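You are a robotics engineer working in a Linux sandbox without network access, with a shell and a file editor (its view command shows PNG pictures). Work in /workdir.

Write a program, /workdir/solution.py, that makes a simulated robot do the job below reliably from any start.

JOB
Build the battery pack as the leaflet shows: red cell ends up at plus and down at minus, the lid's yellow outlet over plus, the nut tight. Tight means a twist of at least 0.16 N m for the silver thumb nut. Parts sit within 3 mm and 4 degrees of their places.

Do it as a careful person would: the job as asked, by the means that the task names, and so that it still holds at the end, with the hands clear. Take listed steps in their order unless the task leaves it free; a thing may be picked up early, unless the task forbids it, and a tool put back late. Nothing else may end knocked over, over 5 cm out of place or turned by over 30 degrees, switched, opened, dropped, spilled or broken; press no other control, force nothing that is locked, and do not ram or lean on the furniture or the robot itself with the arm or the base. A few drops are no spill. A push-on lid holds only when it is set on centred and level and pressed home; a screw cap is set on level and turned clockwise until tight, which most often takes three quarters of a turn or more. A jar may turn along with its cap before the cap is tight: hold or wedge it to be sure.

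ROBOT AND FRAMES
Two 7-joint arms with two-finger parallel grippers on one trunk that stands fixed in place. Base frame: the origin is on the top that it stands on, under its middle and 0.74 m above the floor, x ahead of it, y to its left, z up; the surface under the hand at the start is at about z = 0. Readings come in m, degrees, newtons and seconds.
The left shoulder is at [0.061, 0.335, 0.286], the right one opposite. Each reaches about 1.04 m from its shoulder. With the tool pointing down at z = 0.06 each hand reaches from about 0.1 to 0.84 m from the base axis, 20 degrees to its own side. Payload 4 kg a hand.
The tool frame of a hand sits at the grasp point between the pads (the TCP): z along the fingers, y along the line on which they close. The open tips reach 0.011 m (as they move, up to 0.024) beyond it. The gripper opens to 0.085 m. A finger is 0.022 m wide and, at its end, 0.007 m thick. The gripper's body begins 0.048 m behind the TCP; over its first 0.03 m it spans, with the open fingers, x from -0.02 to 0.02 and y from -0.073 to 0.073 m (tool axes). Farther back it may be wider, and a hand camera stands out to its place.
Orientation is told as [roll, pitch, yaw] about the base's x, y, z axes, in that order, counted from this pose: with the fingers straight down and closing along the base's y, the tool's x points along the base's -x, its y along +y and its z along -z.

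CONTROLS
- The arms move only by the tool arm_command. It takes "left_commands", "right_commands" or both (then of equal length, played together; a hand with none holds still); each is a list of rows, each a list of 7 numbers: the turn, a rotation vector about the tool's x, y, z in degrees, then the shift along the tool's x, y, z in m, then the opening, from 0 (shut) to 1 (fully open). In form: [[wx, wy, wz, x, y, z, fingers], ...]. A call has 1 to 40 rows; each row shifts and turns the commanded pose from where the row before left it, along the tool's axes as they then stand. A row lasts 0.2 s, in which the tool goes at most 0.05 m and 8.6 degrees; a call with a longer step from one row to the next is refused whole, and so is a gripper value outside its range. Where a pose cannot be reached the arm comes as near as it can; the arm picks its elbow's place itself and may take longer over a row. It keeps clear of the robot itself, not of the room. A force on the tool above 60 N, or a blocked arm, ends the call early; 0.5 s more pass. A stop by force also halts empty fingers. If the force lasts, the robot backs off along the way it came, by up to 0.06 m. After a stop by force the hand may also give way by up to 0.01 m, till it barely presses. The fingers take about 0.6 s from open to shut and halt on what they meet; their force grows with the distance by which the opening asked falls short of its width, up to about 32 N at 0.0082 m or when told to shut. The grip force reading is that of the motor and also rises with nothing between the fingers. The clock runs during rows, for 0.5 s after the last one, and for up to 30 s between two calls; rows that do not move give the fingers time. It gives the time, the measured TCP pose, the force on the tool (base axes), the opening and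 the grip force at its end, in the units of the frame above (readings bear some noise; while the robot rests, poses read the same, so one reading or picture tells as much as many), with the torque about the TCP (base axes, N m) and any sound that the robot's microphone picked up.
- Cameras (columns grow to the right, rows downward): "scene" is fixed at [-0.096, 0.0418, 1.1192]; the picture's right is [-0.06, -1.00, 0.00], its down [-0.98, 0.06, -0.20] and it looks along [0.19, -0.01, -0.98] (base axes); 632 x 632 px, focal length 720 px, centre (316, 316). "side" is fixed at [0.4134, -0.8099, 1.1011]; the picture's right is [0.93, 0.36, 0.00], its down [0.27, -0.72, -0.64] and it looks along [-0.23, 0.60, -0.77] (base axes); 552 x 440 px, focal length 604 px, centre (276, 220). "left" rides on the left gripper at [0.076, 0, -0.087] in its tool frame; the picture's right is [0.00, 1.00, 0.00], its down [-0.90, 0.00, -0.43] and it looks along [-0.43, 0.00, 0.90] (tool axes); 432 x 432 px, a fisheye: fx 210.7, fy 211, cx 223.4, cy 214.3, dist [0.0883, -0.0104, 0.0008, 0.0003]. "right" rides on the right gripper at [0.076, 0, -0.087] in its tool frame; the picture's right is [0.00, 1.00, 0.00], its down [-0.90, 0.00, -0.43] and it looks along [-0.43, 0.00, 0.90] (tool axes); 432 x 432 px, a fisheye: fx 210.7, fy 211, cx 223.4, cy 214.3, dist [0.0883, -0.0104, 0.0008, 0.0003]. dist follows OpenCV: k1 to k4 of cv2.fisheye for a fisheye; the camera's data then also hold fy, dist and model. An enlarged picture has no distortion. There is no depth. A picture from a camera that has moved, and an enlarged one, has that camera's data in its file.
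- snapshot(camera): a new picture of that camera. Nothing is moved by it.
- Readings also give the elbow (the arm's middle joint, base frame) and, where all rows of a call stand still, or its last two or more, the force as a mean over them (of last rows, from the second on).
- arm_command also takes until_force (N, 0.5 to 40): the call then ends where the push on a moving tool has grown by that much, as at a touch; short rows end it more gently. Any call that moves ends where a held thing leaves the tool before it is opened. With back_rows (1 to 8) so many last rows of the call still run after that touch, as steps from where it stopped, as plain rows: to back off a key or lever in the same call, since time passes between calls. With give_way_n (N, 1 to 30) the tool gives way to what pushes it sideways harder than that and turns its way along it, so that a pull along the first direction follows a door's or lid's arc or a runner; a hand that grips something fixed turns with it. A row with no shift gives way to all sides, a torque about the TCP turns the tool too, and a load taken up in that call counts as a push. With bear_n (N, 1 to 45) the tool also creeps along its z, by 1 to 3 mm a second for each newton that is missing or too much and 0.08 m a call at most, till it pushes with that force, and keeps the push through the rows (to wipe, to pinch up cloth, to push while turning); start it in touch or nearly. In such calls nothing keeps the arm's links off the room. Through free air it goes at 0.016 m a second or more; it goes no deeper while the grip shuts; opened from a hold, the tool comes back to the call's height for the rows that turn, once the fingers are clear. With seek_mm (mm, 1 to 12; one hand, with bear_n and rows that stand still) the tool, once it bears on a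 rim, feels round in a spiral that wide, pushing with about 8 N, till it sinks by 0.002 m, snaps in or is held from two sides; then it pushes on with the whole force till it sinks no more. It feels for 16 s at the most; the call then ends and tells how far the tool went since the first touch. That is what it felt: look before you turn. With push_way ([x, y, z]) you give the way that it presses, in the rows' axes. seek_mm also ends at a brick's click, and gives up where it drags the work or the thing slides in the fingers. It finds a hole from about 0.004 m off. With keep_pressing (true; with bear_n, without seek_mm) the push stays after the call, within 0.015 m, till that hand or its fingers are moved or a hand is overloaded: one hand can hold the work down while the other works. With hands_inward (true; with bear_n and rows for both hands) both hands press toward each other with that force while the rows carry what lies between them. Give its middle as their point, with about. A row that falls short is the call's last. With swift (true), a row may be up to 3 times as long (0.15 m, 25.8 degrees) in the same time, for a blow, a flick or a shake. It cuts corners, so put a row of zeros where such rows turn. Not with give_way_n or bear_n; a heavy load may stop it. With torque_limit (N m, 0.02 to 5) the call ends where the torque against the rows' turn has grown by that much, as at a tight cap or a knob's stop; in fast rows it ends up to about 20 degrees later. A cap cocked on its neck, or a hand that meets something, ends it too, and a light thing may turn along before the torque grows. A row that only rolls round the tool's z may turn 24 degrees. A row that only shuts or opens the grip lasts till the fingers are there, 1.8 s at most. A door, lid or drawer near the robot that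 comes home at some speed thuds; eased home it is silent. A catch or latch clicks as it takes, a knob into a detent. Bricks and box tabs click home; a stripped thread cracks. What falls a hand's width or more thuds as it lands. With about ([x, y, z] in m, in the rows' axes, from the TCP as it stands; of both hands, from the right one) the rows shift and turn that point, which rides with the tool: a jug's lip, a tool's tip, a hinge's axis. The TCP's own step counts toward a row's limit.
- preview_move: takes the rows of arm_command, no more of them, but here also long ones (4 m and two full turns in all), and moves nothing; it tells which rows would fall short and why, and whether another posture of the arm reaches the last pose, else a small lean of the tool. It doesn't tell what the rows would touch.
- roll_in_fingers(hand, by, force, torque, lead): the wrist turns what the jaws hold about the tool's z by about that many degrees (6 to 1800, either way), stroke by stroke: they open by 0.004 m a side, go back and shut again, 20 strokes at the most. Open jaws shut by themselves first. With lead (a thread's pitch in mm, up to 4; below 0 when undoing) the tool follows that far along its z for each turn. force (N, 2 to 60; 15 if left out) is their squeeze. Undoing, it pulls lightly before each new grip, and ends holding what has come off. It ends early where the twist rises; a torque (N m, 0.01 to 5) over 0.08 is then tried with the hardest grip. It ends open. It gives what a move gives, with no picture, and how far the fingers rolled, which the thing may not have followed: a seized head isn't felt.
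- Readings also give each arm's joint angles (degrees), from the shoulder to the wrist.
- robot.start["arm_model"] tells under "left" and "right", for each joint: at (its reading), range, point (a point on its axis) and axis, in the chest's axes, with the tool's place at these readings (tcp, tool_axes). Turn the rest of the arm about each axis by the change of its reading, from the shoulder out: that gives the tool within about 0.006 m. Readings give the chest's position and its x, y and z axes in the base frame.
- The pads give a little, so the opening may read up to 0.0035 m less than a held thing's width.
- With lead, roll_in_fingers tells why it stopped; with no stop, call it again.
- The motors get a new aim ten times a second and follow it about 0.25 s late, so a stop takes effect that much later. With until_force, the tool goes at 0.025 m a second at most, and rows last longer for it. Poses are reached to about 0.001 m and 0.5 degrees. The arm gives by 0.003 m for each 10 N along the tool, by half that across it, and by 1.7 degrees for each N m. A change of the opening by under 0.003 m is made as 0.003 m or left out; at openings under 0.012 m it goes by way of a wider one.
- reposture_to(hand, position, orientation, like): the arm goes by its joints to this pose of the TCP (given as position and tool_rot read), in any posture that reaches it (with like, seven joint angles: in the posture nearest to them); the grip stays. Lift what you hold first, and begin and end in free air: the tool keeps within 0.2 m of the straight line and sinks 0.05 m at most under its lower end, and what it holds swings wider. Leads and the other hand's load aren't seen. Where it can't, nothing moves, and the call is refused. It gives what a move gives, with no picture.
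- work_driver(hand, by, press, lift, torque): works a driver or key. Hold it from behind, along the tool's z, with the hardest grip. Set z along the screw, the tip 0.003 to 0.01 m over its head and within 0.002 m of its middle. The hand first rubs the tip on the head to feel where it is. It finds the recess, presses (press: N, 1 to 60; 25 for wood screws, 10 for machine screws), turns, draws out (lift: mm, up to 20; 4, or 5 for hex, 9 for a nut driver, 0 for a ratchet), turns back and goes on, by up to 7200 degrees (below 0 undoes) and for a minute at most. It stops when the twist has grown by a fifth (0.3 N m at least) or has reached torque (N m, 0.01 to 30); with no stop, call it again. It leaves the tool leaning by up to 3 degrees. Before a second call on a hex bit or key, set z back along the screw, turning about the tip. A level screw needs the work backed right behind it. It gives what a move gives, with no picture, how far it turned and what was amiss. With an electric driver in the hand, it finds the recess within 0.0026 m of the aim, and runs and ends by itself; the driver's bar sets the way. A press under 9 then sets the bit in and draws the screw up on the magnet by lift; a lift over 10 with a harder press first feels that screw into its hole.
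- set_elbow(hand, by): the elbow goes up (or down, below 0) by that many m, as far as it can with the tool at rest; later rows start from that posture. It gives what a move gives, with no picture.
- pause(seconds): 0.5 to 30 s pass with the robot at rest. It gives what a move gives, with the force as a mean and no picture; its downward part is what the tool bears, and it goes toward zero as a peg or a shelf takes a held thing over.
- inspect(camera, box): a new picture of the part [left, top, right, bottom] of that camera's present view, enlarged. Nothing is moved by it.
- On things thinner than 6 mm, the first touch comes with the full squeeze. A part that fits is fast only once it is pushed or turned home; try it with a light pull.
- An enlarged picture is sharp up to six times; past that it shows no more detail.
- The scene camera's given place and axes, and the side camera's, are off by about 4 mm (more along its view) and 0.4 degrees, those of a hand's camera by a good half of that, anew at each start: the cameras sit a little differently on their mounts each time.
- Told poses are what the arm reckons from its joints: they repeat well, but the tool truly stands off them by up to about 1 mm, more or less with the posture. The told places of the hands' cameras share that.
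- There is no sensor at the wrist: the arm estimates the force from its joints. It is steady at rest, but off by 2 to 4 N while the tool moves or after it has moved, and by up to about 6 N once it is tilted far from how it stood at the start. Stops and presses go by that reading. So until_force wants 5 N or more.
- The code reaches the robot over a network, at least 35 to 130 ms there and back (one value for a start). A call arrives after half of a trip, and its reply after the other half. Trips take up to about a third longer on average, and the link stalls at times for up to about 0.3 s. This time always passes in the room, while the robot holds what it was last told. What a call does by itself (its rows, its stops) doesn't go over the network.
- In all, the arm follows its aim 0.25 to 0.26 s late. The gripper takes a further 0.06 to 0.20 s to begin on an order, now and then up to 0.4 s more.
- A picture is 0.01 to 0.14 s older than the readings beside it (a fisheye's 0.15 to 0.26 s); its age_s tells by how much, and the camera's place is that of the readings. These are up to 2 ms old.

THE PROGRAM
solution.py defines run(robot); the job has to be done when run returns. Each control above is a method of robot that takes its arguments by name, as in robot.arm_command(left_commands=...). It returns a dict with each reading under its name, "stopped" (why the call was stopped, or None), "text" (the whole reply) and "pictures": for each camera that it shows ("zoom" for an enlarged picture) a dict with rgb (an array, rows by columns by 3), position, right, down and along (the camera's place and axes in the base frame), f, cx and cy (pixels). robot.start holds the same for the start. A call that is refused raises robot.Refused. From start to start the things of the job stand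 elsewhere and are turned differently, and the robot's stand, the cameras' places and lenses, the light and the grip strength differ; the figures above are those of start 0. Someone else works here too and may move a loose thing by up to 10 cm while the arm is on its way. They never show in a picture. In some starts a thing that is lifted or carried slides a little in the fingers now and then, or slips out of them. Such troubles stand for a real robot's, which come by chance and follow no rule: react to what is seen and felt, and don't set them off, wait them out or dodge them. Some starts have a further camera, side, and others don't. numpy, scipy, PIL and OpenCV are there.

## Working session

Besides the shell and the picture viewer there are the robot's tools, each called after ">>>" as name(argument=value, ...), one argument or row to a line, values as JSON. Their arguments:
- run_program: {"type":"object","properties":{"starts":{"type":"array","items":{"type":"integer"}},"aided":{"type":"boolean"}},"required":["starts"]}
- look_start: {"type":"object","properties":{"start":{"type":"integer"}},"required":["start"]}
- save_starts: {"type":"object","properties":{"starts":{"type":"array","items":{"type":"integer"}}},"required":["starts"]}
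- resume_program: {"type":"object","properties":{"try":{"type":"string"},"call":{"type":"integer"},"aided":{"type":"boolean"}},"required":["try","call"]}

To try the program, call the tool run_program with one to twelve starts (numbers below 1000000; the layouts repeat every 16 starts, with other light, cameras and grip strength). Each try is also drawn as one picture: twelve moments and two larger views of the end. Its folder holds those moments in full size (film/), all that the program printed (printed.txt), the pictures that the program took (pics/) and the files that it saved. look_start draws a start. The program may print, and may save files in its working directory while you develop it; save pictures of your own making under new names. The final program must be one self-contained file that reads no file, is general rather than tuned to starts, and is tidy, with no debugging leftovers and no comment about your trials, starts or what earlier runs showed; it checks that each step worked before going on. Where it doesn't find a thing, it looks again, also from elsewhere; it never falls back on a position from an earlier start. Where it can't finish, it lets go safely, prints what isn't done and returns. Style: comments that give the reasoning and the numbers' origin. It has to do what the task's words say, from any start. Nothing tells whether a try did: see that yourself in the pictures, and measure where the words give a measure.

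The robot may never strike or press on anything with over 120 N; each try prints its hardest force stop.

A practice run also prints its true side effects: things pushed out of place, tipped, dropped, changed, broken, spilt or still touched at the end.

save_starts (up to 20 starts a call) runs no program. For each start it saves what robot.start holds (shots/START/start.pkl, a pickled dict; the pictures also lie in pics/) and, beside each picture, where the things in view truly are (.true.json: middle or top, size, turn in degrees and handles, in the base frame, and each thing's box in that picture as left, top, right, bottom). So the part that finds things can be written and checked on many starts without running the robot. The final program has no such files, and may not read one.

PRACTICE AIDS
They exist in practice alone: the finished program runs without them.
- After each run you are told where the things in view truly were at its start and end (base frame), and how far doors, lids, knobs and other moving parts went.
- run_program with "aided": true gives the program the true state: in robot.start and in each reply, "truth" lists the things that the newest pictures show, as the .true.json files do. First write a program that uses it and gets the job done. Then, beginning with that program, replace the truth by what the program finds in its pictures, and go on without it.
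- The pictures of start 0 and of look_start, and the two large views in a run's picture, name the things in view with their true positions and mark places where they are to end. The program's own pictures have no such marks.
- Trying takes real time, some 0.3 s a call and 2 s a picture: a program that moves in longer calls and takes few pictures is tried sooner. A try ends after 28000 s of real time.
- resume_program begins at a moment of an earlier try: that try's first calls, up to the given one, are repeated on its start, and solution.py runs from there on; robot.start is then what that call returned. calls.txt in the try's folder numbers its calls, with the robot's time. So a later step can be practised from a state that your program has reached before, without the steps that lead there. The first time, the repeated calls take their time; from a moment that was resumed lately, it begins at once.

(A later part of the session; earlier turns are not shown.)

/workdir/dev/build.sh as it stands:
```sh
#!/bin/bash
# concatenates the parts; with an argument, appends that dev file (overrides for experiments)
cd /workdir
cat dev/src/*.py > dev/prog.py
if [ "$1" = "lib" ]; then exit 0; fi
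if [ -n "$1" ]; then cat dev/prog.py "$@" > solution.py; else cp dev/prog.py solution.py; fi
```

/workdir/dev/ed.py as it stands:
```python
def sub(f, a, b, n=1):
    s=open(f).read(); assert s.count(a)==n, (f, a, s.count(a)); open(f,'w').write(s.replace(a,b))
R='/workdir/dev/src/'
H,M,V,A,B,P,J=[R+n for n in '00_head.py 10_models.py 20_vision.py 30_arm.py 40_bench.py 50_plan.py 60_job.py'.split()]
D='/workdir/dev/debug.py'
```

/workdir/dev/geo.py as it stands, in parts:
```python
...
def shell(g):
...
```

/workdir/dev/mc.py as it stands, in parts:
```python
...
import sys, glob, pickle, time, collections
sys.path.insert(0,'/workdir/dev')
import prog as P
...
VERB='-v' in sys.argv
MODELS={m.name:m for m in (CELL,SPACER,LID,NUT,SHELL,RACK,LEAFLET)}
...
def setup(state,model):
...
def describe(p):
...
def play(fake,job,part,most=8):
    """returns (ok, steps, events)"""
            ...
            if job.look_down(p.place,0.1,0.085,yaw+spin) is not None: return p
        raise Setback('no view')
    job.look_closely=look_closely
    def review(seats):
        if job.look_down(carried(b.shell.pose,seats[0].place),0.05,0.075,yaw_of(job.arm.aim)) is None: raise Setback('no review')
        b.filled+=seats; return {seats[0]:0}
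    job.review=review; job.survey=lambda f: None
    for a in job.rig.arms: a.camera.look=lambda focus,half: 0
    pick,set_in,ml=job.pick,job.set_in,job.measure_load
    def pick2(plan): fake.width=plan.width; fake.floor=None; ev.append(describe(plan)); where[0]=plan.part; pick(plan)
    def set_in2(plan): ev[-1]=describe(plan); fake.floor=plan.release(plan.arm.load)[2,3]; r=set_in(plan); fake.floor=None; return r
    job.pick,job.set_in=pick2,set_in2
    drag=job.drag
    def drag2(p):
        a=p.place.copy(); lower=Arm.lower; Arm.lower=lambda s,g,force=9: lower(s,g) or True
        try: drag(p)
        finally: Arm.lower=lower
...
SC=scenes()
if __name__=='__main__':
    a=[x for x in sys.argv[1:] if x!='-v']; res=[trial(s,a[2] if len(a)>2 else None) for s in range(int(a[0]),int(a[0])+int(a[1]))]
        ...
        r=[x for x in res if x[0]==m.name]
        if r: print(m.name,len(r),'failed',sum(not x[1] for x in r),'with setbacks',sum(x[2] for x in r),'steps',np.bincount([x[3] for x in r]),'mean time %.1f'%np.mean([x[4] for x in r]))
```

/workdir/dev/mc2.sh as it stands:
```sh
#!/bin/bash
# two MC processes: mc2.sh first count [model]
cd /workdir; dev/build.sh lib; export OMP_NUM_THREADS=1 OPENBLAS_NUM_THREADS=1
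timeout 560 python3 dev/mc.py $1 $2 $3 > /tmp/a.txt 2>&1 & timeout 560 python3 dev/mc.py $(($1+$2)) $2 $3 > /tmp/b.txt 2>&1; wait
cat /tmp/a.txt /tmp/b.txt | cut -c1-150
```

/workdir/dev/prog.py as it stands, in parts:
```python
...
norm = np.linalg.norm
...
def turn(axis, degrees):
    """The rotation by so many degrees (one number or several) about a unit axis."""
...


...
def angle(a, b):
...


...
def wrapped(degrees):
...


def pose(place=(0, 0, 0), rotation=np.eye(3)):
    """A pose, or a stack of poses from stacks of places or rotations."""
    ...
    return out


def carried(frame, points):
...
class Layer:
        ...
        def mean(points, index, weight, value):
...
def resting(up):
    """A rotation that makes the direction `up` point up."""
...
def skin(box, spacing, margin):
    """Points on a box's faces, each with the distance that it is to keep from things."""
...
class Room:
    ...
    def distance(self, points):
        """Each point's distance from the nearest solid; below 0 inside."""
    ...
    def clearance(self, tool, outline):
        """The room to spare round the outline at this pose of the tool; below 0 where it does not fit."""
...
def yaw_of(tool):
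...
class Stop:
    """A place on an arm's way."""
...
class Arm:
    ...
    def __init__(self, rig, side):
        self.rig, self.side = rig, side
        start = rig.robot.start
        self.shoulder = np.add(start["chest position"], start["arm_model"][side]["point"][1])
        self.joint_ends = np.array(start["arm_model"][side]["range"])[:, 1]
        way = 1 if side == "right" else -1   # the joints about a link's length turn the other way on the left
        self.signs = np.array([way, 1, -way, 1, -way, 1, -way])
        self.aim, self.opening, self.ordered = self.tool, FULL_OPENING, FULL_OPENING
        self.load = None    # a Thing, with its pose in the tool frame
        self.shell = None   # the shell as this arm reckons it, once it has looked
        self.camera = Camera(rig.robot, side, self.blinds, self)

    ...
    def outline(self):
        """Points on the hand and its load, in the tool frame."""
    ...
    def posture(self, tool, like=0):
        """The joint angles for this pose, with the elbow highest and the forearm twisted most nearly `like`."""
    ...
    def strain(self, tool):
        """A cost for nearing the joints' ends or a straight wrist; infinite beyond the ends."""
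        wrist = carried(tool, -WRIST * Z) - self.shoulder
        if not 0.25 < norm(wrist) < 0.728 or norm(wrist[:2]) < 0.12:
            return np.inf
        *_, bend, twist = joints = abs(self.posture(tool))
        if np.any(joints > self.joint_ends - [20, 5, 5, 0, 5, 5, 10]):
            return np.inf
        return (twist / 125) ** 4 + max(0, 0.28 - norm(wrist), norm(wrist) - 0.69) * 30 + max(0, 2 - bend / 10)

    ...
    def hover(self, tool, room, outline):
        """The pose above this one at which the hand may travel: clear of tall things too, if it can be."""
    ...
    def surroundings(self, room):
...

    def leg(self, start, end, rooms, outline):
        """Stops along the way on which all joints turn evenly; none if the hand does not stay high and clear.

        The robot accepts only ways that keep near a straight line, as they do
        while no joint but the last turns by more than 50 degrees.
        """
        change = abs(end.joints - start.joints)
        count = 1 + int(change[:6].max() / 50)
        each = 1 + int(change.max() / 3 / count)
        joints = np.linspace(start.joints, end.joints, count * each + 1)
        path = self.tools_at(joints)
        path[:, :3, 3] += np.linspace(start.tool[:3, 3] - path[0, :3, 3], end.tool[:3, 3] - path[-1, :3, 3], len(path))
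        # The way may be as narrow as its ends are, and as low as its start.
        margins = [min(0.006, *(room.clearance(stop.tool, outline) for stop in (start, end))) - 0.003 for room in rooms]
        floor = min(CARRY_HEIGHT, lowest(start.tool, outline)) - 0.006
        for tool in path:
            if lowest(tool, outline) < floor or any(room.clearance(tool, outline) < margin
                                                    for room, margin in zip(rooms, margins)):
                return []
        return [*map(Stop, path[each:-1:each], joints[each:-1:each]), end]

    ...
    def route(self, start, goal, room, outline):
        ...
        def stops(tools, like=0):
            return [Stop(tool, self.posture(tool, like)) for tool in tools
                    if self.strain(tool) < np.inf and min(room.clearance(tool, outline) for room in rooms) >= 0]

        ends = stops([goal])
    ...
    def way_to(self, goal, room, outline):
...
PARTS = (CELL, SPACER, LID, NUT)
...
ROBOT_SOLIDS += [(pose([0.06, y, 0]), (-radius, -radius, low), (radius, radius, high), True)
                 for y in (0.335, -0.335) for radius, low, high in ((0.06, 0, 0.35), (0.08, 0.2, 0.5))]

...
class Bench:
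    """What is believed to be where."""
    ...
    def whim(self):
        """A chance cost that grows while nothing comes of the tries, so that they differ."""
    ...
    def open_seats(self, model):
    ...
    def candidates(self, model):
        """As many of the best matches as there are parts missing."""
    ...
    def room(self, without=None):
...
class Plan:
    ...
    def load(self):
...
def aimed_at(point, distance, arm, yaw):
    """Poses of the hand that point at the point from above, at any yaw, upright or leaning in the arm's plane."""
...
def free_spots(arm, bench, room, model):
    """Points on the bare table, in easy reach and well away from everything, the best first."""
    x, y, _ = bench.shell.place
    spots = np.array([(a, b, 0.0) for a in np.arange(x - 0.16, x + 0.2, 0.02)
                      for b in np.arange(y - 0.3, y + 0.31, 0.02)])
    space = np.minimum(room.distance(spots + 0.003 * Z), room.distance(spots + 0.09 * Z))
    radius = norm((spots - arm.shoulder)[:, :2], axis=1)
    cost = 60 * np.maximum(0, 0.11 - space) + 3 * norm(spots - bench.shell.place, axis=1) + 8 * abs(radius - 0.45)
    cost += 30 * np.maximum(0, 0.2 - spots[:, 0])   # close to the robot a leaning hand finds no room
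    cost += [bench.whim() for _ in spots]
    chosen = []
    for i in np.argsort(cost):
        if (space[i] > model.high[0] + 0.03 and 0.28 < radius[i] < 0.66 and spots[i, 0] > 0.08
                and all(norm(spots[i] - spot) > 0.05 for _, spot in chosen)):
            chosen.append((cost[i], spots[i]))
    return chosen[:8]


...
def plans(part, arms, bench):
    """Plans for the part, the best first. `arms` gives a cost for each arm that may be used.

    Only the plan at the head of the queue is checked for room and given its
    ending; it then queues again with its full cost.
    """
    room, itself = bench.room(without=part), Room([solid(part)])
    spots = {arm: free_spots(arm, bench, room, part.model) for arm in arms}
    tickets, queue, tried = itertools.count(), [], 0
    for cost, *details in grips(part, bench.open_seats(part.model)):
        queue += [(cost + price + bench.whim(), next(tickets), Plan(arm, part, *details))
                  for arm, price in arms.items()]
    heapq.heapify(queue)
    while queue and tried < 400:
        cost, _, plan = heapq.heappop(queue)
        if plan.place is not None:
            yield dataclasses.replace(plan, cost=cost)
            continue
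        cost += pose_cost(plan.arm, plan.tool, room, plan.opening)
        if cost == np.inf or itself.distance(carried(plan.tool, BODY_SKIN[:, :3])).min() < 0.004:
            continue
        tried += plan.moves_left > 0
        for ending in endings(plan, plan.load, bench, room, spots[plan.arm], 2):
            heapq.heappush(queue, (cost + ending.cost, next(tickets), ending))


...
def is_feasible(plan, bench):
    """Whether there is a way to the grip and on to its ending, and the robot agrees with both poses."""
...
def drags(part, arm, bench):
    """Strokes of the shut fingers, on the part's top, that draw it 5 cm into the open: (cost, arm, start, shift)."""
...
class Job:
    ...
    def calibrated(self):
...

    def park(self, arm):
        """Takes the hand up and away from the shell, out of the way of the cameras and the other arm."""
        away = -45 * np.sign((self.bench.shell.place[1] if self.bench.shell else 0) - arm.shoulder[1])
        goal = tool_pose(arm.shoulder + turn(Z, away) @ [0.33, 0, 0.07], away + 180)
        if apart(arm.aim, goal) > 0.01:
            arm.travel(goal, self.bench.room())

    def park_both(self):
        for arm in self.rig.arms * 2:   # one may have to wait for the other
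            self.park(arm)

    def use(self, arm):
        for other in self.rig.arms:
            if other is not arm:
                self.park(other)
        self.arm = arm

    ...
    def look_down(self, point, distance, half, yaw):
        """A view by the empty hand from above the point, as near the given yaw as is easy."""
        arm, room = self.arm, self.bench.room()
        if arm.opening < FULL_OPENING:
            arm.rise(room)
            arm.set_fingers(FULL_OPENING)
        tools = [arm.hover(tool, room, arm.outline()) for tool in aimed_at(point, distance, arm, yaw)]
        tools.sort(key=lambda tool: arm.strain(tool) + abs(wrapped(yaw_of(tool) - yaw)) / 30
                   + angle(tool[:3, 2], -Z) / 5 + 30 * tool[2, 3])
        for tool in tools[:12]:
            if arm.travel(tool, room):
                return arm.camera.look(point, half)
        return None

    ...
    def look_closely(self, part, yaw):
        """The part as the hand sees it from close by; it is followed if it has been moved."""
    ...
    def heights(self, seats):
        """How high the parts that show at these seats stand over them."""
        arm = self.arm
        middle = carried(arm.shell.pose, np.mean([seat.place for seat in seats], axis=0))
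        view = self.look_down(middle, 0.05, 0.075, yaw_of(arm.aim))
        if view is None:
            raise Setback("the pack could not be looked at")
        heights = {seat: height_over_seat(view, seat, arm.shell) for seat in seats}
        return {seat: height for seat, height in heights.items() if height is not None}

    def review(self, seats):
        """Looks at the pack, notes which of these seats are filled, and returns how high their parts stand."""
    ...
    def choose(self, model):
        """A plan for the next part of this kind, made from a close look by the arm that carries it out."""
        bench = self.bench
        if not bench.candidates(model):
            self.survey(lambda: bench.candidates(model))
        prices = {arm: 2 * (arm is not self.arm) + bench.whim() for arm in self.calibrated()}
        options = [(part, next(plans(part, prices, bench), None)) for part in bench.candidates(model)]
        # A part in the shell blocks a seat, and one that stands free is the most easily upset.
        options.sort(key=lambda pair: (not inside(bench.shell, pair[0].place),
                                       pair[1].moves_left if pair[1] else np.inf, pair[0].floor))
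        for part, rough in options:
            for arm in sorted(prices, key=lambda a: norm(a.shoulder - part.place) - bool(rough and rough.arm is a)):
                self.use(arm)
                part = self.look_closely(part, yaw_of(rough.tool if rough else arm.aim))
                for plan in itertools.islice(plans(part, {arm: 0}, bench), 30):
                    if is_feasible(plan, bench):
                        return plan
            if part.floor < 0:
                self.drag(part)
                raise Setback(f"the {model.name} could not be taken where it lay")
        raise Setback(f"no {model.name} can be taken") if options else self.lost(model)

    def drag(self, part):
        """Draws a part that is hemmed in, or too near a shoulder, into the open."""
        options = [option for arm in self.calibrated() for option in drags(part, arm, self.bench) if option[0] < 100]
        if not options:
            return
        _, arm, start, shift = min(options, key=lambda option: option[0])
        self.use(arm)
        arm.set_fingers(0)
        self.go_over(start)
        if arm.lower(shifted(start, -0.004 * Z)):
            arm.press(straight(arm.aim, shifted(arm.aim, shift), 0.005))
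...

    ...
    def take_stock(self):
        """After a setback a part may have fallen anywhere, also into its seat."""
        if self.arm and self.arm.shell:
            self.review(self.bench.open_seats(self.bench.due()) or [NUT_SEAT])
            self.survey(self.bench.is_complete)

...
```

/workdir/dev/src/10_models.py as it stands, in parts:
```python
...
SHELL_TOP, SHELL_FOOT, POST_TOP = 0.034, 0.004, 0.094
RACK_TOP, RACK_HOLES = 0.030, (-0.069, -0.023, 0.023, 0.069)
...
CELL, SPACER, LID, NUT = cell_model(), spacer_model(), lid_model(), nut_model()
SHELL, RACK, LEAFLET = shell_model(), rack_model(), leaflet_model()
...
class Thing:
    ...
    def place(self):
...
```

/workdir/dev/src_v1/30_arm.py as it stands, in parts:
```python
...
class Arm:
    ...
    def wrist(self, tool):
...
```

```bash
cd /workdir; cat > dev/mcl.py <<'E'
"""offline MC on made-up layouts with a part near an arm's base. usage: mcl.py first count [model] [-v]"""
import sys; sys.path.insert(0,'/workdir/dev')
import mc
from mc import *
def body(t):
    pts=carried(t.pose,skin((t.model.low,t.model.high),.008,0)[:,:3]); pts[:,2]=np.maximum(pts[:,2],.002); return pts
def layout(rnd):
    b=Bench(); c=np.array([rnd.choice([.199,.249,.299]),rnd.choice([.02,-.03,-.08,-.43,-.43,-.48,-.53,-.58]),0])
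    b.shell=Thing(SHELL,pose(c+SHELL_TOP*Z,turn(Z,90)))
    up,h=LEAFLET.rests[0]
    b.leaflets=[Thing(LEAFLET,pose(c+[rnd.uniform(.25,.3),rnd.uniform(-.1,.1),h],turn(Z,-90+rnd.uniform(-5,5))@resting(up))),Thing(LEAFLET,pose(c+[.27,.62,h],turn(Z,-90)@resting(up)))]
    if b.room().distance(body(b.shell)+[0,0,0]).min()<-1: return None
    def put(model,xs,ys,z,yaw):
        for _ in range(200):
            t=Thing(model,pose(c+[rnd.uniform(*xs),rnd.uniform(*ys),z],turn(Z,yaw())))
            if b.room().distance(body(t)).min()>.02 and t.place[0]>.03: return t
    b.rack=put(RACK,(-.02,.13),(.06,.25),.015,lambda:90+rnd.uniform(-25,25))
    if b.rack is None: return None
    n=rnd.choice([2,2,2,3])
    for x in rnd.permutation(RACK_HOLES)[:n]: b.loose.append(Thing(CELL,pose(carried(b.rack.pose,[x,0,.026]),resting(-Z)),floor=RACK_TOP))
    for a in [(CELL,(-.16,.2),(.04,.27),.035,lambda:0)]*(4-n)+[(SPACER,(-.14,.13),(-.2,-.06),.0055,lambda:90+rnd.uniform(-30,30)),(LID,(-.06,.17),(-.3,0),.007,lambda:rnd.uniform(0,360)),(NUT,(-.19,.08),(-.02,.2),.0105,lambda:0)]:
        t=put(*a)
        if t is None: return None
        b.loose.append(t)
    return b
pk=lambda t:(t.model.name,t.pose,t.match,t.floor)
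def rad(t): return min(norm(t.place[:2]-[.06,y]) for y in(.33,-.33))
def ltrial(seed,name=None):
    rnd=np.random.default_rng(seed); model=MODELS[name] if name else (CELL,CELL,NUT,NUT,SPACER)[rnd.integers(5)]
    for _ in range(3000):
        b=layout(rnd)
        if b and min(min(rad(t),norm(t.place[:2])+.05) for t in b.loose if t.model is model)<NEAR: break
    state=dict(shell=pk(b.shell),rack=pk(b.rack),leaflets=[pk(t) for t in b.leaflets],loose=[pk(t) for t in b.loose])
    fake,job=setup(state,model); b=job.bench; t0=time.time(); ev=[]; steps=0; ok=True
    parts=' '.join('%s%s r%d'%(np.round(t.place[:2]*1000),'R'*(t.floor>0),rad(t)*1000) for t in b.candidates(model))
    saved={k:getattr(job,k) for k in('pick','set_in','measure_load','drag')}
    while ok and b.open_seats(model):
        for k,v in saved.items(): setattr(job,k,v)
        b.stalls=0; ok,n,e=play(fake,job,b.candidates(model)[0]); ev+=e; steps+=n
    bad=any(e.startswith(('SETBACK','unmeas')) for e in ev) or fake.short
    if VERB or not ok or bad:
        print('seed %d shell %s rack %s %s %s: %s in %d, short %d, %.1fs'%(seed,np.round(b.shell.place[:2]*1000),np.round(b.rack.place[:2]*1000),model.name,parts,'ok' if ok else 'FAILED',steps,fake.short,time.time()-t0))
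        seen=collections.Counter(ev)
        for e,n in seen.items(): print('     ',e,n)
        sys.stdout.flush()
    return model.name,ok,bool(bad),steps,time.time()-t0
NEAR=.2
if __name__=='__main__':
    a=[x for x in sys.argv[1:] if x!='-v']; res=[]; T=time.time()
    for s in range(int(a[0]),int(a[0])+int(a[1])):
        if time.time()-T<480: res.append(ltrial(s,a[2] if len(a)>2 else None))
    for m in PARTS:
        r=[x for x in res if x[0]==m.name]
        if r: print(m.name,len(r),'failed',sum(not x[1] for x in r),'with setbacks',sum(x[2] for x in r),'steps',np.bincount([x[3] for x in r]),'mean time %.1f'%np.mean([x[4] for x in r]))
E
sed 's/mc\.py/mcl.py/g; s/cut -c1-150/cut -c1-190/' dev/mc2.sh > dev/mcl2.sh; chmod +x dev/mcl2.sh; dev/mcl2.sh 0 40 | grep -v "^      "
```

```text
seed 8 shell [ 199. -430.] rack [ 255. -263.] nut [ 130. -415.] r110: FAILED in 8, short 0, 128.0s
seed 10 shell [ 199. -480.] rack [ 243. -262.] nut [ 127. -489.] r172: FAILED in 8, short 0, 107.0s
cell 8 failed 0 with setbacks 0 steps [0 0 0 0 5 3] mean time 12.6
spacer 12 failed 0 with setbacks 0 steps [ 0 11  1] mean time 0.8
nut 15 failed 2 with setbacks 0 steps [ 0  3 10  0  0  0  0  0  2] mean time 25.1
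seed 53 shell [ 199. -480.] rack [ 279. -264.] nut [ 220. -356.] r162: FAILED in 8, short 0, 109.3s
seed 58 shell [ 199. -430.] rack [ 258. -194.] nut [ 137. -258.] r105: FAILED in 8, short 0, 130.2s
```

```bash
cd /workdir; cat /tmp/a.txt /tmp/b.txt | cut -c1-170; python3 - <<'E'
import sys; sys.path.insert(0,'dev')
from ed import *
sub(J,'''    def park(self, arm):
        """Takes the hand up and away from the shell, out of the way of the cameras and the other arm."""
        away = -45 * np.sign((self.bench.shell.place[1] if self.bench.shell else 0) - arm.shoulder[1])
''','''    def park(self, arm, shunned):
        """Takes the hand up and to the side that is away from the shunned point."""
        away = 45 * np.sign(arm.shoulder[1] - shunned[1])
''')
sub(J,'''        for arm in self.rig.arms * 2:   # one may have to wait for the other
            self.park(arm)
''','''        """Clears the cameras' view of the work."""
        for arm in self.rig.arms * 2:   # one may have to wait for the other
            self.park(arm, self.bench.shell.place if self.bench.shell else np.zeros(3))
''')
sub(J,'''                self.park(other)
''','''                self.park(other, arm.shoulder)
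''')
sub(J,'''        tools = [arm.hover(tool, room, arm.outline()) for tool in aimed_at(point, distance, arm, yaw)]
        tools.sort(key=lambda tool: arm.strain(tool) + abs(wrapped(yaw_of(tool) - yaw)) / 30
                   + angle(tool[:3, 2], -Z) / 5 + 30 * tool[2, 3])
        for tool in tools[:12]:
''','''        tools = [arm.hover(tool, room, arm.outline()) for tool in aimed_at(point, distance, arm, yaw)]
        tools.sort(key=lambda tool: arm.strain(tool) + abs(wrapped(yaw_of(tool) - yaw)) / 30
                   + angle(tool[:3, 2], -Z) / 5 + 30 * tool[2, 3])
        for tool in itertools.islice((tool for tool in tools if arm.fits(tool, room, arm.outline())), 12):
''')
sub(A,'''    def leg(self, start, end, rooms, outline):
''','''    def fits(self, tool, room, outline):
        return self.strain(tool) < np.inf and min(r.clearance(tool, outline) for r in self.surroundings(room)) >= 0

    def leg(self, start, end, rooms, outline):
''')
sub(A,'''            return [Stop(tool, self.posture(tool, like)) for tool in tools
                    if self.strain(tool) < np.inf and min(room.clearance(tool, outline) for room in rooms) >= 0]
''','''            return [Stop(tool, self.posture(tool, like)) for tool in tools if self.fits(tool, room, outline)]
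''')
sub(J,'''        """How high the parts that show at these seats stand over them."""
        arm = self.arm
''','''        """How high the parts that show at these seats stand over them."""
        self.use(self.arm if self.arm.shell else self.calibrated()[0])
        arm = self.arm
''')
sub(J,'''        if self.arm and self.arm.shell:
            self.review(''','''        if self.calibrated():
            self.review(''')
sub(J,'''        prices = {arm: 2 * (arm is not self.arm) + bench.whim() for arm in self.calibrated()}
''','''        # An arm that is too far off to measure the shell can still fetch what the other cannot take.
        prices = {arm: 2 * (arm is not self.arm) + 20 * (not arm.shell) + bench.whim() for arm in self.rig.arms}
''')
sub(J,'''            for arm in sorted(prices, key=lambda a: norm(a.shoulder - part.place) - bool(rough and rough.arm is a)):
                self.use(arm)
                part = self.look_closely(part, yaw_of(rough.tool if rough else arm.aim))
                for plan in itertools.islice(plans(part, {arm: 0}, bench), 30):
                    if is_feasible(plan, bench):
                        return plan
''','''            untried = dict(prices)
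            arm = rough.arm if rough else min(prices, key=lambda a: norm(a.shoulder - part.place))
            while arm:
                self.use(arm)
                part = self.look_closely(part, yaw_of(rough.tool if rough else arm.aim))
                for plan in itertools.islice(plans(part, {arm: untried.pop(arm)}, bench), 30):
                    if is_feasible(plan, bench):
                        return plan
                rough = next(plans(part, untried, bench), None)
                arm = rough and rough.arm
''')
sub(J,"for arm in self.calibrated() for option in drags(","for arm in self.rig.arms for option in drags(")
sub(P,'''        queue += [(cost + price + bench.whim(), next(tickets), Plan(arm, part, *details))
                  for arm, price in arms.items()]
''','''        options = [(price, Plan(arm, part, *details)) for arm, price in arms.items()]
        queue += [(cost + price + bench.whim(), next(tickets), plan)
                  for price, plan in options if plan.moves_left or plan.arm.shell]
''')
sub(P,'''                      for b in np.arange(y - 0.3, y + 0.31, 0.02)])
''','''                      for b in np.arange(y - 0.36, y + 0.37, 0.02)])
''')
sub(P,'''    radius = norm((spots - arm.shoulder)[:, :2], axis=1)
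''','''    radii = {other: norm((spots - other.shoulder)[:, :2], axis=1) for other in arm.rig.arms}
    radius, nearest = radii[arm], np.minimum(*radii.values())
''')
sub(P,'''        if (space[i] > model.high[0] + 0.03 and 0.28 < radius[i] < 0.66 and spots[i, 0] > 0.08
''','''        if (space[i] > model.high[0] + 0.03 and nearest[i] > 0.28 and radius[i] < 0.7 and spots[i, 0] > 0.08
''')
E
dev/build.sh lib; export OMP_NUM_THREADS=1; (time python3 dev/mcl.py 8 1 -v; python3 dev/mcl.py 10 1 -v) > /tmp/a.txt 2>&1 & (python3 dev/mcl.py 53 1 -v; python3 dev/mcl.py 58 1 -v) > /tmp/b.txt 2>&1; wait; echo ======; cat /tmp/a.txt /tmp/b.txt
```

```text
seed 8 shell [ 199. -430.] rack [ 255. -263.] nut [ 130. -415.] r110: FAILED in 8, short 0, 128.0s
      right left=1 yaw 60 lean 45 -> [ 339. -690.   10.] yaw 150 lean 45 1
      right left=1 yaw 135 lean 0 -> [ 339. -690.   10.] yaw 120 lean 0 1
      right left=1 yaw -173 lean 0 -> [ 259. -730.   10.] yaw 120 lean 0 1
      right left=1 yaw -180 lean 0 -> [ 279. -710.   10.] yaw 150 lean 0 1
      right left=1 yaw 55 lean 0 -> [ 259. -710.   10.] yaw 120 lean 0 1
      right left=1 yaw 72 lean 0 -> [ 239. -730.   10.] yaw 180 lean 0 1
      right left=1 yaw 121 lean 0 -> [ 279. -710.   10.] yaw 90 lean 0 1
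      right left=1 yaw 75 lean 0 -> [ 379. -730.   10.] yaw 180 lean 0 1
seed 10 shell [ 199. -480.] rack [ 243. -262.] nut [ 127. -489.] r172: FAILED in 8, short 0, 107.0s
      right left=1 yaw 45 lean 25 -> [ 299. -720.   10.] yaw 120 lean 25 1
      right left=1 yaw 124 lean 0 -> [ 299. -720.   10.] yaw 120 lean 0 1
      right left=1 yaw -178 lean 0 -> [ 299. -700.   10.] yaw 90 lean 0 1
      right left=1 yaw 150 lean 0 -> [ 239. -720.   10.] yaw 120 lean 0 1
      right left=1 yaw 26 lean 0 -> [ 239. -720.   10.] yaw 180 lean 0 1
      right left=1 yaw -3 lean 0 -> [ 239. -780.   10.] yaw 120 lean 0 1
      right left=1 yaw -165 lean 0 -> [ 279. -760.   10.] yaw 150 lean 0 1
      right left=1 yaw 136 lean 0 -> [ 379. -780.   10.] yaw 180 lean 0 1
cell 8 failed 0 with setbacks 0 steps [0 0 0 0 5 3] mean time 12.6
spacer 12 failed 0 with setbacks 0 steps [ 0 11  1] mean time 0.8
nut 15 failed 2 with setbacks 0 steps [ 0  3 10  0  0  0  0  0  2] mean time 25.1
seed 53 shell [ 199. -480.] rack [ 279. -264.] nut [ 220. -356.] r162: FAILED in 8, short 0, 109.3s
      right left=1 yaw -165 lean 18 -> [ 319. -700.   10.] yaw 120 lean 18 1
      right left=1 yaw 131 lean 0 -> [ 319. -700.   10.] yaw 120 lean 0 1
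      right left=1 yaw -173 lean 0 -> [ 299. -700.   10.] yaw 150 lean 0 1
      right left=1 yaw 135 lean 0 -> [ 239. -720.   10.] yaw 90 lean 0 1
      right left=1 yaw 180 lean 0 -> [ 239. -720.   10.] yaw 90 lean 0 1
      right left=1 yaw -2 lean 0 -> [ 239. -780.   10.] yaw 120 lean 0 1
      right left=1 yaw -165 lean 0 -> [ 279. -760.   10.] yaw 150 lean 0 1
      right left=1 yaw 135 lean 0 -> [ 379. -780.   10.] yaw 180 lean 0 1
seed 58 shell [ 199. -430.] rack [ 258. -194.] nut [ 137. -258.] r105: FAILED in 8, short 0, 130.2s
      right left=1 yaw -120 lean 35 -> [ 279. -730.   10.] yaw 120 lean 35 1
      right left=1 yaw 123 lean 0 -> [ 279. -730.   10.] yaw 120 lean 0 1
      right left=1 yaw 121 lean 0 -> [ 259. -730.   10.] yaw 90 lean 0 1
      right left=1 yaw 61 lean 0 -> [ 279. -710.   10.] yaw 150 lean 0 1
      right left=1 yaw 60 lean 6 -> [ 259. -710.   10.] yaw 90 lean 6 1
      right left=1 yaw -120 lean 0 -> [ 239. -730.   10.] yaw 180 lean 0 1
      right left=1 yaw 177 lean 0 -> [ 279. -710.   10.] yaw 60 lean 0 1
      right left=1 yaw 120 lean 0 -> [ 279. -710.   10.] yaw 60 lean 0 1
======
seed 8 shell [ 199. -430.] rack [ 255. -263.] nut [ 130. -415.] r110: FAILED in 8, short 0, 117.0s
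      right left=1 yaw 60 lean 45 -> [ 339. -690.   10.] yaw 150 lean 45 1
      right left=1 yaw 135 lean 0 -> [ 339. -690.   10.] yaw 120 lean 0 1
      right left=1 yaw 82 lean 0 -> [ 239. -770.   10.] yaw 150 lean 0 1
      right left=1 yaw 116 lean 0 -> [ 259. -690.   10.] yaw 90 lean 0 1
      right left=1 yaw 122 lean 0 -> [ 299. -690.   10.] yaw 150 lean 0 1
      right left=1 yaw 102 lean 0 -> [ 199. -730.   10.] yaw 150 lean 0 1
      right left=1 yaw 77 lean 0 -> [ 339. -750.   10.] yaw 150 lean 0 1
      right left=1 yaw 65 lean 0 -> [ 279. -630.   10.] yaw 180 lean 0 1
nut 1 failed 1 with setbacks 0 steps [0 0 0 0 0 0 0 0 1] mean time 117.0

real	1m57.652s
user	1m19.463s
sys	0m36.887s
seed 10 shell [ 199. -480.] rack [ 243. -262.] nut [ 127. -489.] r172: FAILED in 8, short 0, 115.2s
      right left=1 yaw 45 lean 25 -> [ 299. -720.   10.] yaw 120 lean 25 1
      right left=1 yaw 124 lean 0 -> [ 299. -720.   10.] yaw 120 lean 0 1
      right left=1 yaw 77 lean 0 -> [ 219. -780.   10.] yaw 150 lean 0 1
      right left=1 yaw 116 lean 0 -> [ 259. -740.   10.] yaw 60 lean 0 1
      right left=1 yaw 94 lean 0 -> [ 239. -760.   10.] yaw 120 lean 0 1
      right left=1 yaw 70 lean 0 -> [ 199. -780.   10.] yaw 150 lean 0 1
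      right left=1 yaw 80 lean 0 -> [ 199. -720.   10.] yaw 90 lean 0 1
      right left=1 yaw 79 lean 6 -> [ 279. -680.   10.] yaw -150 lean 6 1
nut 1 failed 1 with setbacks 0 steps [0 0 0 0 0 0 0 0 1] mean time 115.2
seed 53 shell [ 199. -480.] rack [ 279. -264.] nut [ 220. -356.] r162: FAILED in 8, short 0, 112.6s
      right left=1 yaw -165 lean 18 -> [ 319. -700.   10.] yaw 120 lean 18 1
      right left=1 yaw 131 lean 0 -> [ 319. -700.   10.] yaw 120 lean 0 1
      right left=1 yaw 127 lean 0 -> [ 219. -780.   10.] yaw 150 lean 0 1
      right left=1 yaw 42 lean 0 -> [ 259. -740.   10.] yaw 30 lean 0 1
      right left=1 yaw 141 lean 0 -> [ 299. -740.   10.] yaw 150 lean 0 1
      right left=1 yaw 37 lean 0 -> [ 199. -780.   10.] yaw 60 lean 0 1
      right left=1 yaw 1 lean 0 -> [ 339. -700.   10.] yaw 90 lean 0 1
      right left=1 yaw 151 lean 0 -> [ 279. -680.   10.] yaw 150 lean 0 1
nut 1 failed 1 with setbacks 0 steps [0 0 0 0 0 0 0 0 1] mean time 112.6
seed 58 shell [ 199. -430.] rack [ 258. -194.] nut [ 137. -258.] r105: FAILED in 8, short 0, 124.9s
      right left=1 yaw -120 lean 35 -> [ 279. -730.   10.] yaw 120 lean 35 1
      right left=1 yaw 123 lean 0 -> [ 279. -730.   10.] yaw 120 lean 0 1
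      right left=1 yaw 151 lean 0 -> [ 239. -770.   10.] yaw 180 lean 0 1
      right left=1 yaw -161 lean 0 -> [ 259. -690.   10.] yaw 60 lean 0 1
      right left=1 yaw 114 lean 0 -> [ 239. -710.   10.] yaw 90 lean 0 1
      right left=1 yaw -156 lean 0 -> [ 199. -730.   10.] yaw 60 lean 0 1
      right left=1 yaw -6 lean 0 -> [ 239. -790.   10.] yaw 60 lean 0 1
      right left=1 yaw -173 lean 0 -> [ 279. -630.   10.] yaw 180 lean 0 1
nut 1 failed 1 with setbacks 0 steps [0 0 0 0 0 0 0 0 1] mean time 124.9
```

```bash
cd /workdir; python3 - <<'E'
import sys; sys.path.insert(0,'dev')
from ed import *
sub(A,'''        self.shoulder = np.add(start["chest position"], start["arm_model"][side]["point"][1])
''','''        foot, hinge = start["arm_model"][side]["point"][:2]
        self.shoulder = np.add(start["chest position"], [foot[0], foot[1], hinge[2]])
''')
sub(A,"if not 0.25 < norm(wrist) < 0.728 or norm(wrist[:2]) < 0.12:","if not 0.246 < norm(wrist) < 0.728 or norm(wrist[:2]) < 0.12:   # the elbow's range gives 0.243 to 0.735")
sub(B,"for y in (0.335, -0.335) for radius, low, high in ((0.06, 0, 0.35), (0.08, 0.2, 0.5))]","for y in (0.33, -0.33) for radius, low, high in ((0.06, 0, 0.35), (0.08, 0.2, 0.5))]")
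sub('dev/mcl.py',"    b.shell=Thing(SHELL,pose(c+","    if norm(c[:2]-[.06,-.33])<.2: return None\n    b.shell=Thing(SHELL,pose(c+")
E
dev/mcl2.sh 0 60 nut
```

```text
nut 40 failed 0 with setbacks 0 steps [ 0  7 33] mean time 12.1
nut 35 failed 0 with setbacks 0 steps [ 0  3 32] mean time 13.9
```

```bash
cd /workdir; cat > dev/r4.py <<'E'
import sys; sys.path.insert(0,'/workdir/dev')
import mc
from mc import *
import cProfile,pstats
state=pickle.load(open('runs/033_start25/state_294.pkl','rb'))
mc.START=pickle.load(open('shots/105/start.pkl','rb'))
rnd=np.random.default_rng(0)
for k in range(int(sys.argv[1])):
    fake,job=setup(state,NUT); b=job.bench
    b.loose=[Thing(NUT,pose(np.array([.1712,-.3425,.0105])+(k>0)*rnd.normal(0,[.015,.015,0])))]; t=time.time()
    p=b.loose[0].place.copy()
    if k==0:
        pr=cProfile.Profile(); pr.enable()
    r=play(fake,job,b.loose[0]); print(p,r,fake.short,round(time.time()-t,1))
    if k==0:
        pr.disable(); pstats.Stats(pr).sort_stats('cumtime').print_stats(18)
E
OMP_NUM_THREADS=1 python3 dev/r4.py 14 | cut -c1-260
```

```text
[ 0.171 -0.343  0.011] (False, 8, ['SETBACK no view', 'SETBACK no view', 'SETBACK no view', 'SETBACK no view', 'SETBACK no view', 'SETBACK no view', 'SETBACK no view', 'SETBACK no view']) 0 21.8
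         12170933 function calls (12161294 primitive calls) in 21.767 seconds

   Ordered by: cumulative time
   List reduced from 283 to 18 due to restriction <18>

   ncalls  tottime  percall  cumtime  percall filename:lineno(function)
        1    0.000    0.000   21.767   21.767 /workdir/dev/mc.py:55(play)
        8    0.000    0.000   21.348    2.668 /workdir/dev/prog.py:1888(move_part)
        8    0.003    0.000   21.348    2.668 /workdir/dev/prog.py:1769(choose)
       15    0.001    0.000   12.999    0.867 /workdir/dev/mc.py:58(look_closely)
       31    0.005    0.000   12.998    0.419 /workdir/dev/prog.py:1642(look_down)
    18367    0.966    0.000   12.136    0.001 /workdir/dev/prog.py:810(clearance)
     2312    0.071    0.000   11.518    0.005 /workdir/dev/prog.py:939(hover)
    18220    7.227    0.000   10.842    0.001 /workdir/dev/prog.py:802(distance)
       51    0.056    0.001    7.510    0.147 /workdir/dev/prog.py:1453(plans)
12689/3053    0.002    0.000    5.662    0.002 {built-in method builtins.next}
    33993    0.333    0.000    4.567    0.000 /workdir/dev/prog.py:917(strain)
     8177    0.051    0.000    4.508    0.001 /workdir/dev/prog.py:1387(pose_cost)
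    25784    0.836    0.000    4.394    0.000 /workdir/dev/prog.py:894(posture)
    65562    0.315    0.000    3.318    0.000 /workdir/dev/prog.py:39(angle)
     9526    0.119    0.000    2.280    0.000 /workdir/dev/prog.py:1341(grips)


[ 0.173 -0.351  0.011] (False, 8, ['SETBACK no view', 'SETBACK no view', 'SETBACK no view', 'SETBACK no view', 'SETBACK no view', 'SETBACK no view', 'SETBACK no view', 'SETBACK no view']) 0 12.5
[ 0.191 -0.328  0.011] (True, 2, ['right left=1 yaw -135 lean 35 -> [ 370. -650.   10.] yaw 120 lean 35', 'right left=0 yaw 132 lean 0 -> [ 250. -430.  103.] yaw -150 lean 0']) 0 12.0
[ 0.152 -0.352  0.011] (False, 8, ['drag [0. 0. 0.]', 'SETBACK the nut could not be taken where it lay', 'drag [0. 0. 0.]', 'SETBACK the nut could not be taken where it lay', 'drag [0. 0. 0.]', 'SETBACK the nut could not be taken where it lay', 'drag [0. 0. 0.
[ 0.136 -0.346  0.011] (False, 8, ['drag [0. 0. 0.]', 'SETBACK the nut could not be taken where it lay', 'drag [0. 0. 0.]', 'SETBACK the nut could not be taken where it lay', 'drag [0. 0. 0.]', 'SETBACK the nut could not be taken where it lay', 'drag [0. 0. 0.
[ 0.16  -0.351  0.011] (False, 8, ['SETBACK no view', 'SETBACK no view', 'SETBACK no view', 'SETBACK no view', 'SETBACK no view', 'SETBACK no view', 'SETBACK no view', 'SETBACK no view']) 0 13.0
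[ 0.177 -0.327  0.011] (True, 2, ['right left=1 yaw -135 lean 35 -> [ 370. -650.   10.] yaw 120 lean 35', 'right left=0 yaw 132 lean 0 -> [ 250. -430.  103.] yaw -150 lean 0']) 0 12.0
[ 0.192 -0.352  0.011] (False, 8, ['SETBACK no view', 'SETBACK no view', 'SETBACK no view', 'SETBACK no view', 'SETBACK no view', 'SETBACK no view', 'SETBACK no view', 'SETBACK no view']) 0 12.7
[ 0.185 -0.341  0.011] (True, 2, ['right left=1 yaw -120 lean 35 -> [ 370. -650.   10.] yaw 120 lean 35', 'right left=0 yaw 138 lean 0 -> [ 250. -430.  103.] yaw -150 lean 0']) 0 11.7
[ 0.157 -0.349  0.011] (False, 8, ['SETBACK no view', 'SETBACK no view', 'SETBACK no view', 'SETBACK no view', 'SETBACK no view', 'SETBACK no view', 'SETBACK no view', 'SETBACK no view']) 0 15.7
[ 0.156 -0.346  0.011] (True, 2, ['right left=1 yaw -135 lean 35 -> [ 370. -650.   10.] yaw 120 lean 35', 'right left=0 yaw 132 lean 0 -> [ 250. -430.  103.] yaw -150 lean 0']) 0 12.4
[ 0.179 -0.339  0.011] (True, 2, ['right left=1 yaw -120 lean 35 -> [ 370. -650.   10.] yaw 120 lean 35', 'right left=0 yaw 138 lean 0 -> [ 250. -430.  103.] yaw -150 lean 0']) 0 11.6
[ 0.161 -0.344  0.011] (True, 2, ['right left=1 yaw -135 lean 35 -> [ 370. -650.   10.] yaw 120 lean 35', 'right left=0 yaw 132 lean 0 -> [ 250. -430.  103.] yaw -150 lean 0']) 0 11.8
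[ 0.194 -0.361  0.011] (False, 8, ['SETBACK no view', 'SETBACK no view', 'SETBACK no view', 'SETBACK no view', 'SETBACK no view', 'SETBACK no view', 'SETBACK no view', 'SETBACK no view']) 0 13.1
```

```bash
cd /workdir; cat > dev/r5.py <<'E'
import sys; sys.path.insert(0,'/workdir/dev')
import mc
from mc import *
state=pickle.load(open('runs/033_start25/state_294.pkl','rb'))
mc.START=pickle.load(open('shots/105/start.pkl','rb'))
fake,job=setup(state,NUT); b=job.bench
b.loose=[Thing(NUT,pose([.1712,-.3425,.0105]))]; part=b.loose[0]
R,L=job.rig.arms; job.use(L); print(R.aim[:3,3],R.posture(R.aim),L.aim[:3,3]); room=b.room(); arm=L; o=arm.outline()
for p in itertools.islice(plans(part,{L:0},b),6): print(describe(p),round(p.cost,1),bool(is_feasible(p,b)), np.round(L.posture(p.tool)))
tools = [arm.hover(tool, room, o) for tool in aimed_at(part.place, .1, arm, 0)]
for t in tools:
    if arm.strain(t)<np.inf: print(round(yaw_of(t)),round(angle(t[:3,2],-Z)),t[:3,3],round(arm.strain(t),1),[round(r.clearance(t,o)*1000) for r in arm.surroundings(room)], len(arm.way_to(t,room,o)),np.round(arm.posture(t)))
E
OMP_NUM_THREADS=1 python3 dev/r5.py | cut -c1-260
```

```text
[ 0.293 -0.563  0.356] [-45.      2.388  -0.     94.84   -0.     82.772  -0.   ] [0.293 0.563 0.356]
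left left=1 yaw -165 lean 18 -> [390. -70.  10.] yaw 120 lean 18 38.6 False [ 72.  68.   0.  45. -19.  69. -80.]
left left=1 yaw -165 lean 18 -> [390. -70.  10.] yaw 150 lean 18 38.6 False [ 72.  68.   0.  45. -19.  69. -80.]
left left=1 yaw 60 lean 35 -> [390. -70.  10.] yaw 120 lean 35 40.3 False [ 68.  56.   0.  84. -60.  31. 102.]
left left=1 yaw -120 lean 35 -> [390. -70.  10.] yaw 90 lean 35 41.0 False [ 68.  56.   0.  84. -60.  31. -78.]
left left=1 yaw -120 lean 35 -> [390. -70.  10.] yaw 180 lean 35 41.0 False [ 68.  56.   0.  84. -60.  31. -78.]
left left=1 yaw 60 lean 35 -> [ 390. -130.   10.] yaw 120 lean 35 41.2 False [ 68.  56.   0.  84. -60.  31. 102.]
0 0 [ 0.171 -0.343  0.119] 0.6 [-49, -39] 0 [81. 62.  0. 38.  0. 80. 99.]
0 15 [ 0.167 -0.317  0.132] 0.4 [-59, -49] 0 [81. 45.  0. 73.  0. 47. 99.]
0 30 [ 0.163 -0.293  0.143] 0.7 [-19, -8] 0 [81. 36.  0. 97.  0. 17. 99.]
30 0 [ 0.171 -0.343  0.119] 0.3 [-60, -50] 0 [81. 62.  0. 38.  0. 80. 69.]
30 15 [ 0.167 -0.317  0.132] 0.1 [-63, -48] 0 [81. 45.  0. 73.  0. 47. 69.]
30 30 [ 0.163 -0.293  0.143] 0.4 [-49, -39] 0 [81. 36.  0. 97.  0. 17. 69.]
60 0 [ 0.171 -0.343  0.119] 0.2 [-28, -22] 0 [81. 62.  0. 38.  0. 80. 39.]
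60 15 [ 0.167 -0.317  0.129] 0.0 [-60, -50] 0 [81. 45.  0. 73.  0. 46. 39.]
60 30 [ 0.163 -0.293  0.138] 0.4 [-48, -37] 0 [81. 36.  0. 97.  0. 16. 39.]
90 0 [ 0.171 -0.343  0.119] 0.2 [-24, -11] 0 [81. 62.  0. 38.  0. 80.  9.]
90 15 [ 0.167 -0.317  0.124] 0.0 [-31, -22] 0 [81. 46.  0. 74.  0. 45.  9.]
90 30 [ 0.163 -0.293  0.127] 0.5 [-25, -15] 0 [81. 37.  0. 98.  0. 15.  9.]
120 0 [ 0.171 -0.343  0.119] 0.2 [-31, -26] 0 [ 81.  62.   0.  38.   0.  80. -21.]
120 15 [ 0.167 -0.317  0.126] 0.0 [-34, -19] 0 [ 81.  46.   0.  74.   0.  46. -21.]
120 30 [ 0.163 -0.293  0.131] 0.5 [-29, -14] 0 [ 81.  37.   0.  98.   0.  15. -21.]
150 0 [ 0.171 -0.343  0.119] 0.2 [-32, -22] 0 [ 81.  62.   0.  38.   0.  80. -51.]
150 15 [ 0.167 -0.317  0.13 ] 0.0 [-33, -21] 0 [ 81.  45.   0.  73.   0.  46. -51.]
150 30 [ 0.163 -0.293  0.14 ] 0.4 [-29, -19] 0 [ 81.  36.   0.  97.   0.  17. -51.]
180 0 [ 0.171 -0.343  0.119] 0.4 [-29, -18] 0 [ 81.  62.   0.  38.   0.  80. -81.]
180 15 [ 0.167 -0.317  0.132] 0.2 [-34, -24] 0 [ 81.  45.   0.  73.   0.  47. -81.]
180 30 [ 0.163 -0.293  0.143] 0.5 [-14, -4] 0 [ 81.  36.   0.  97.   0.  17. -81.]
-150 0 [ 0.171 -0.343  0.119] 0.8 [-31, -26] 0 [  81.   62.    0.   38.    0.   80. -111.]
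-150 15 [ 0.167 -0.317  0.132] 0.6 [-32, -21] 0 [  81.   45.    0.   73.    0.   47. -111.]
-150 30 [ 0.163 -0.293  0.143] 0.9 [-17, -6] 0 [  81.   36.    0.   97.    0.   17. -111.]
-120 0 [ 0.171 -0.343  0.119] 1.8 [-24, -22] 0 [  81.   62.    0.   38.    0.   80. -141.]
-120 15 [ 0.167 -0.317  0.129] 1.6 [-30, -18] 0 [  81.   45.    0.   73.    0.   46. -141.]
-120 30 [ 0.163 -0.293  0.138] 2.0 [-19, -8] 0 [  81.   36.    0.   97.    0.   16. -141.]
-60 0 [ 0.171 -0.343  0.119] 2.8 [-40, -31] 0 [ 81.  62.   0.  38.   0.  80. 159.]
-60 15 [ 0.167 -0.317  0.126] 2.6 [-34, -19] 0 [ 81.  46.   0.  74.   0.  46. 159.]
-60 30 [ 0.163 -0.293  0.131] 3.1 [-29, -14] 0 [ 81.  37.   0.  98.   0.  15. 159.]
-30 0 [ 0.171 -0.343  0.119] 1.3 [-57, -48] 0 [ 81.  62.   0.  38.   0.  80. 129.]
-30 15 [ 0.167 -0.317  0.13 ] 1.1 [-38, -28] 0 [ 81.  45.   0.  73.   0.  46. 129.]
-30 30 [ 0.163 -0.293  0.14 ] 1.5 [-29, -19] 0 [ 81.  36.   0.  97.   0.  17. 129.]
```

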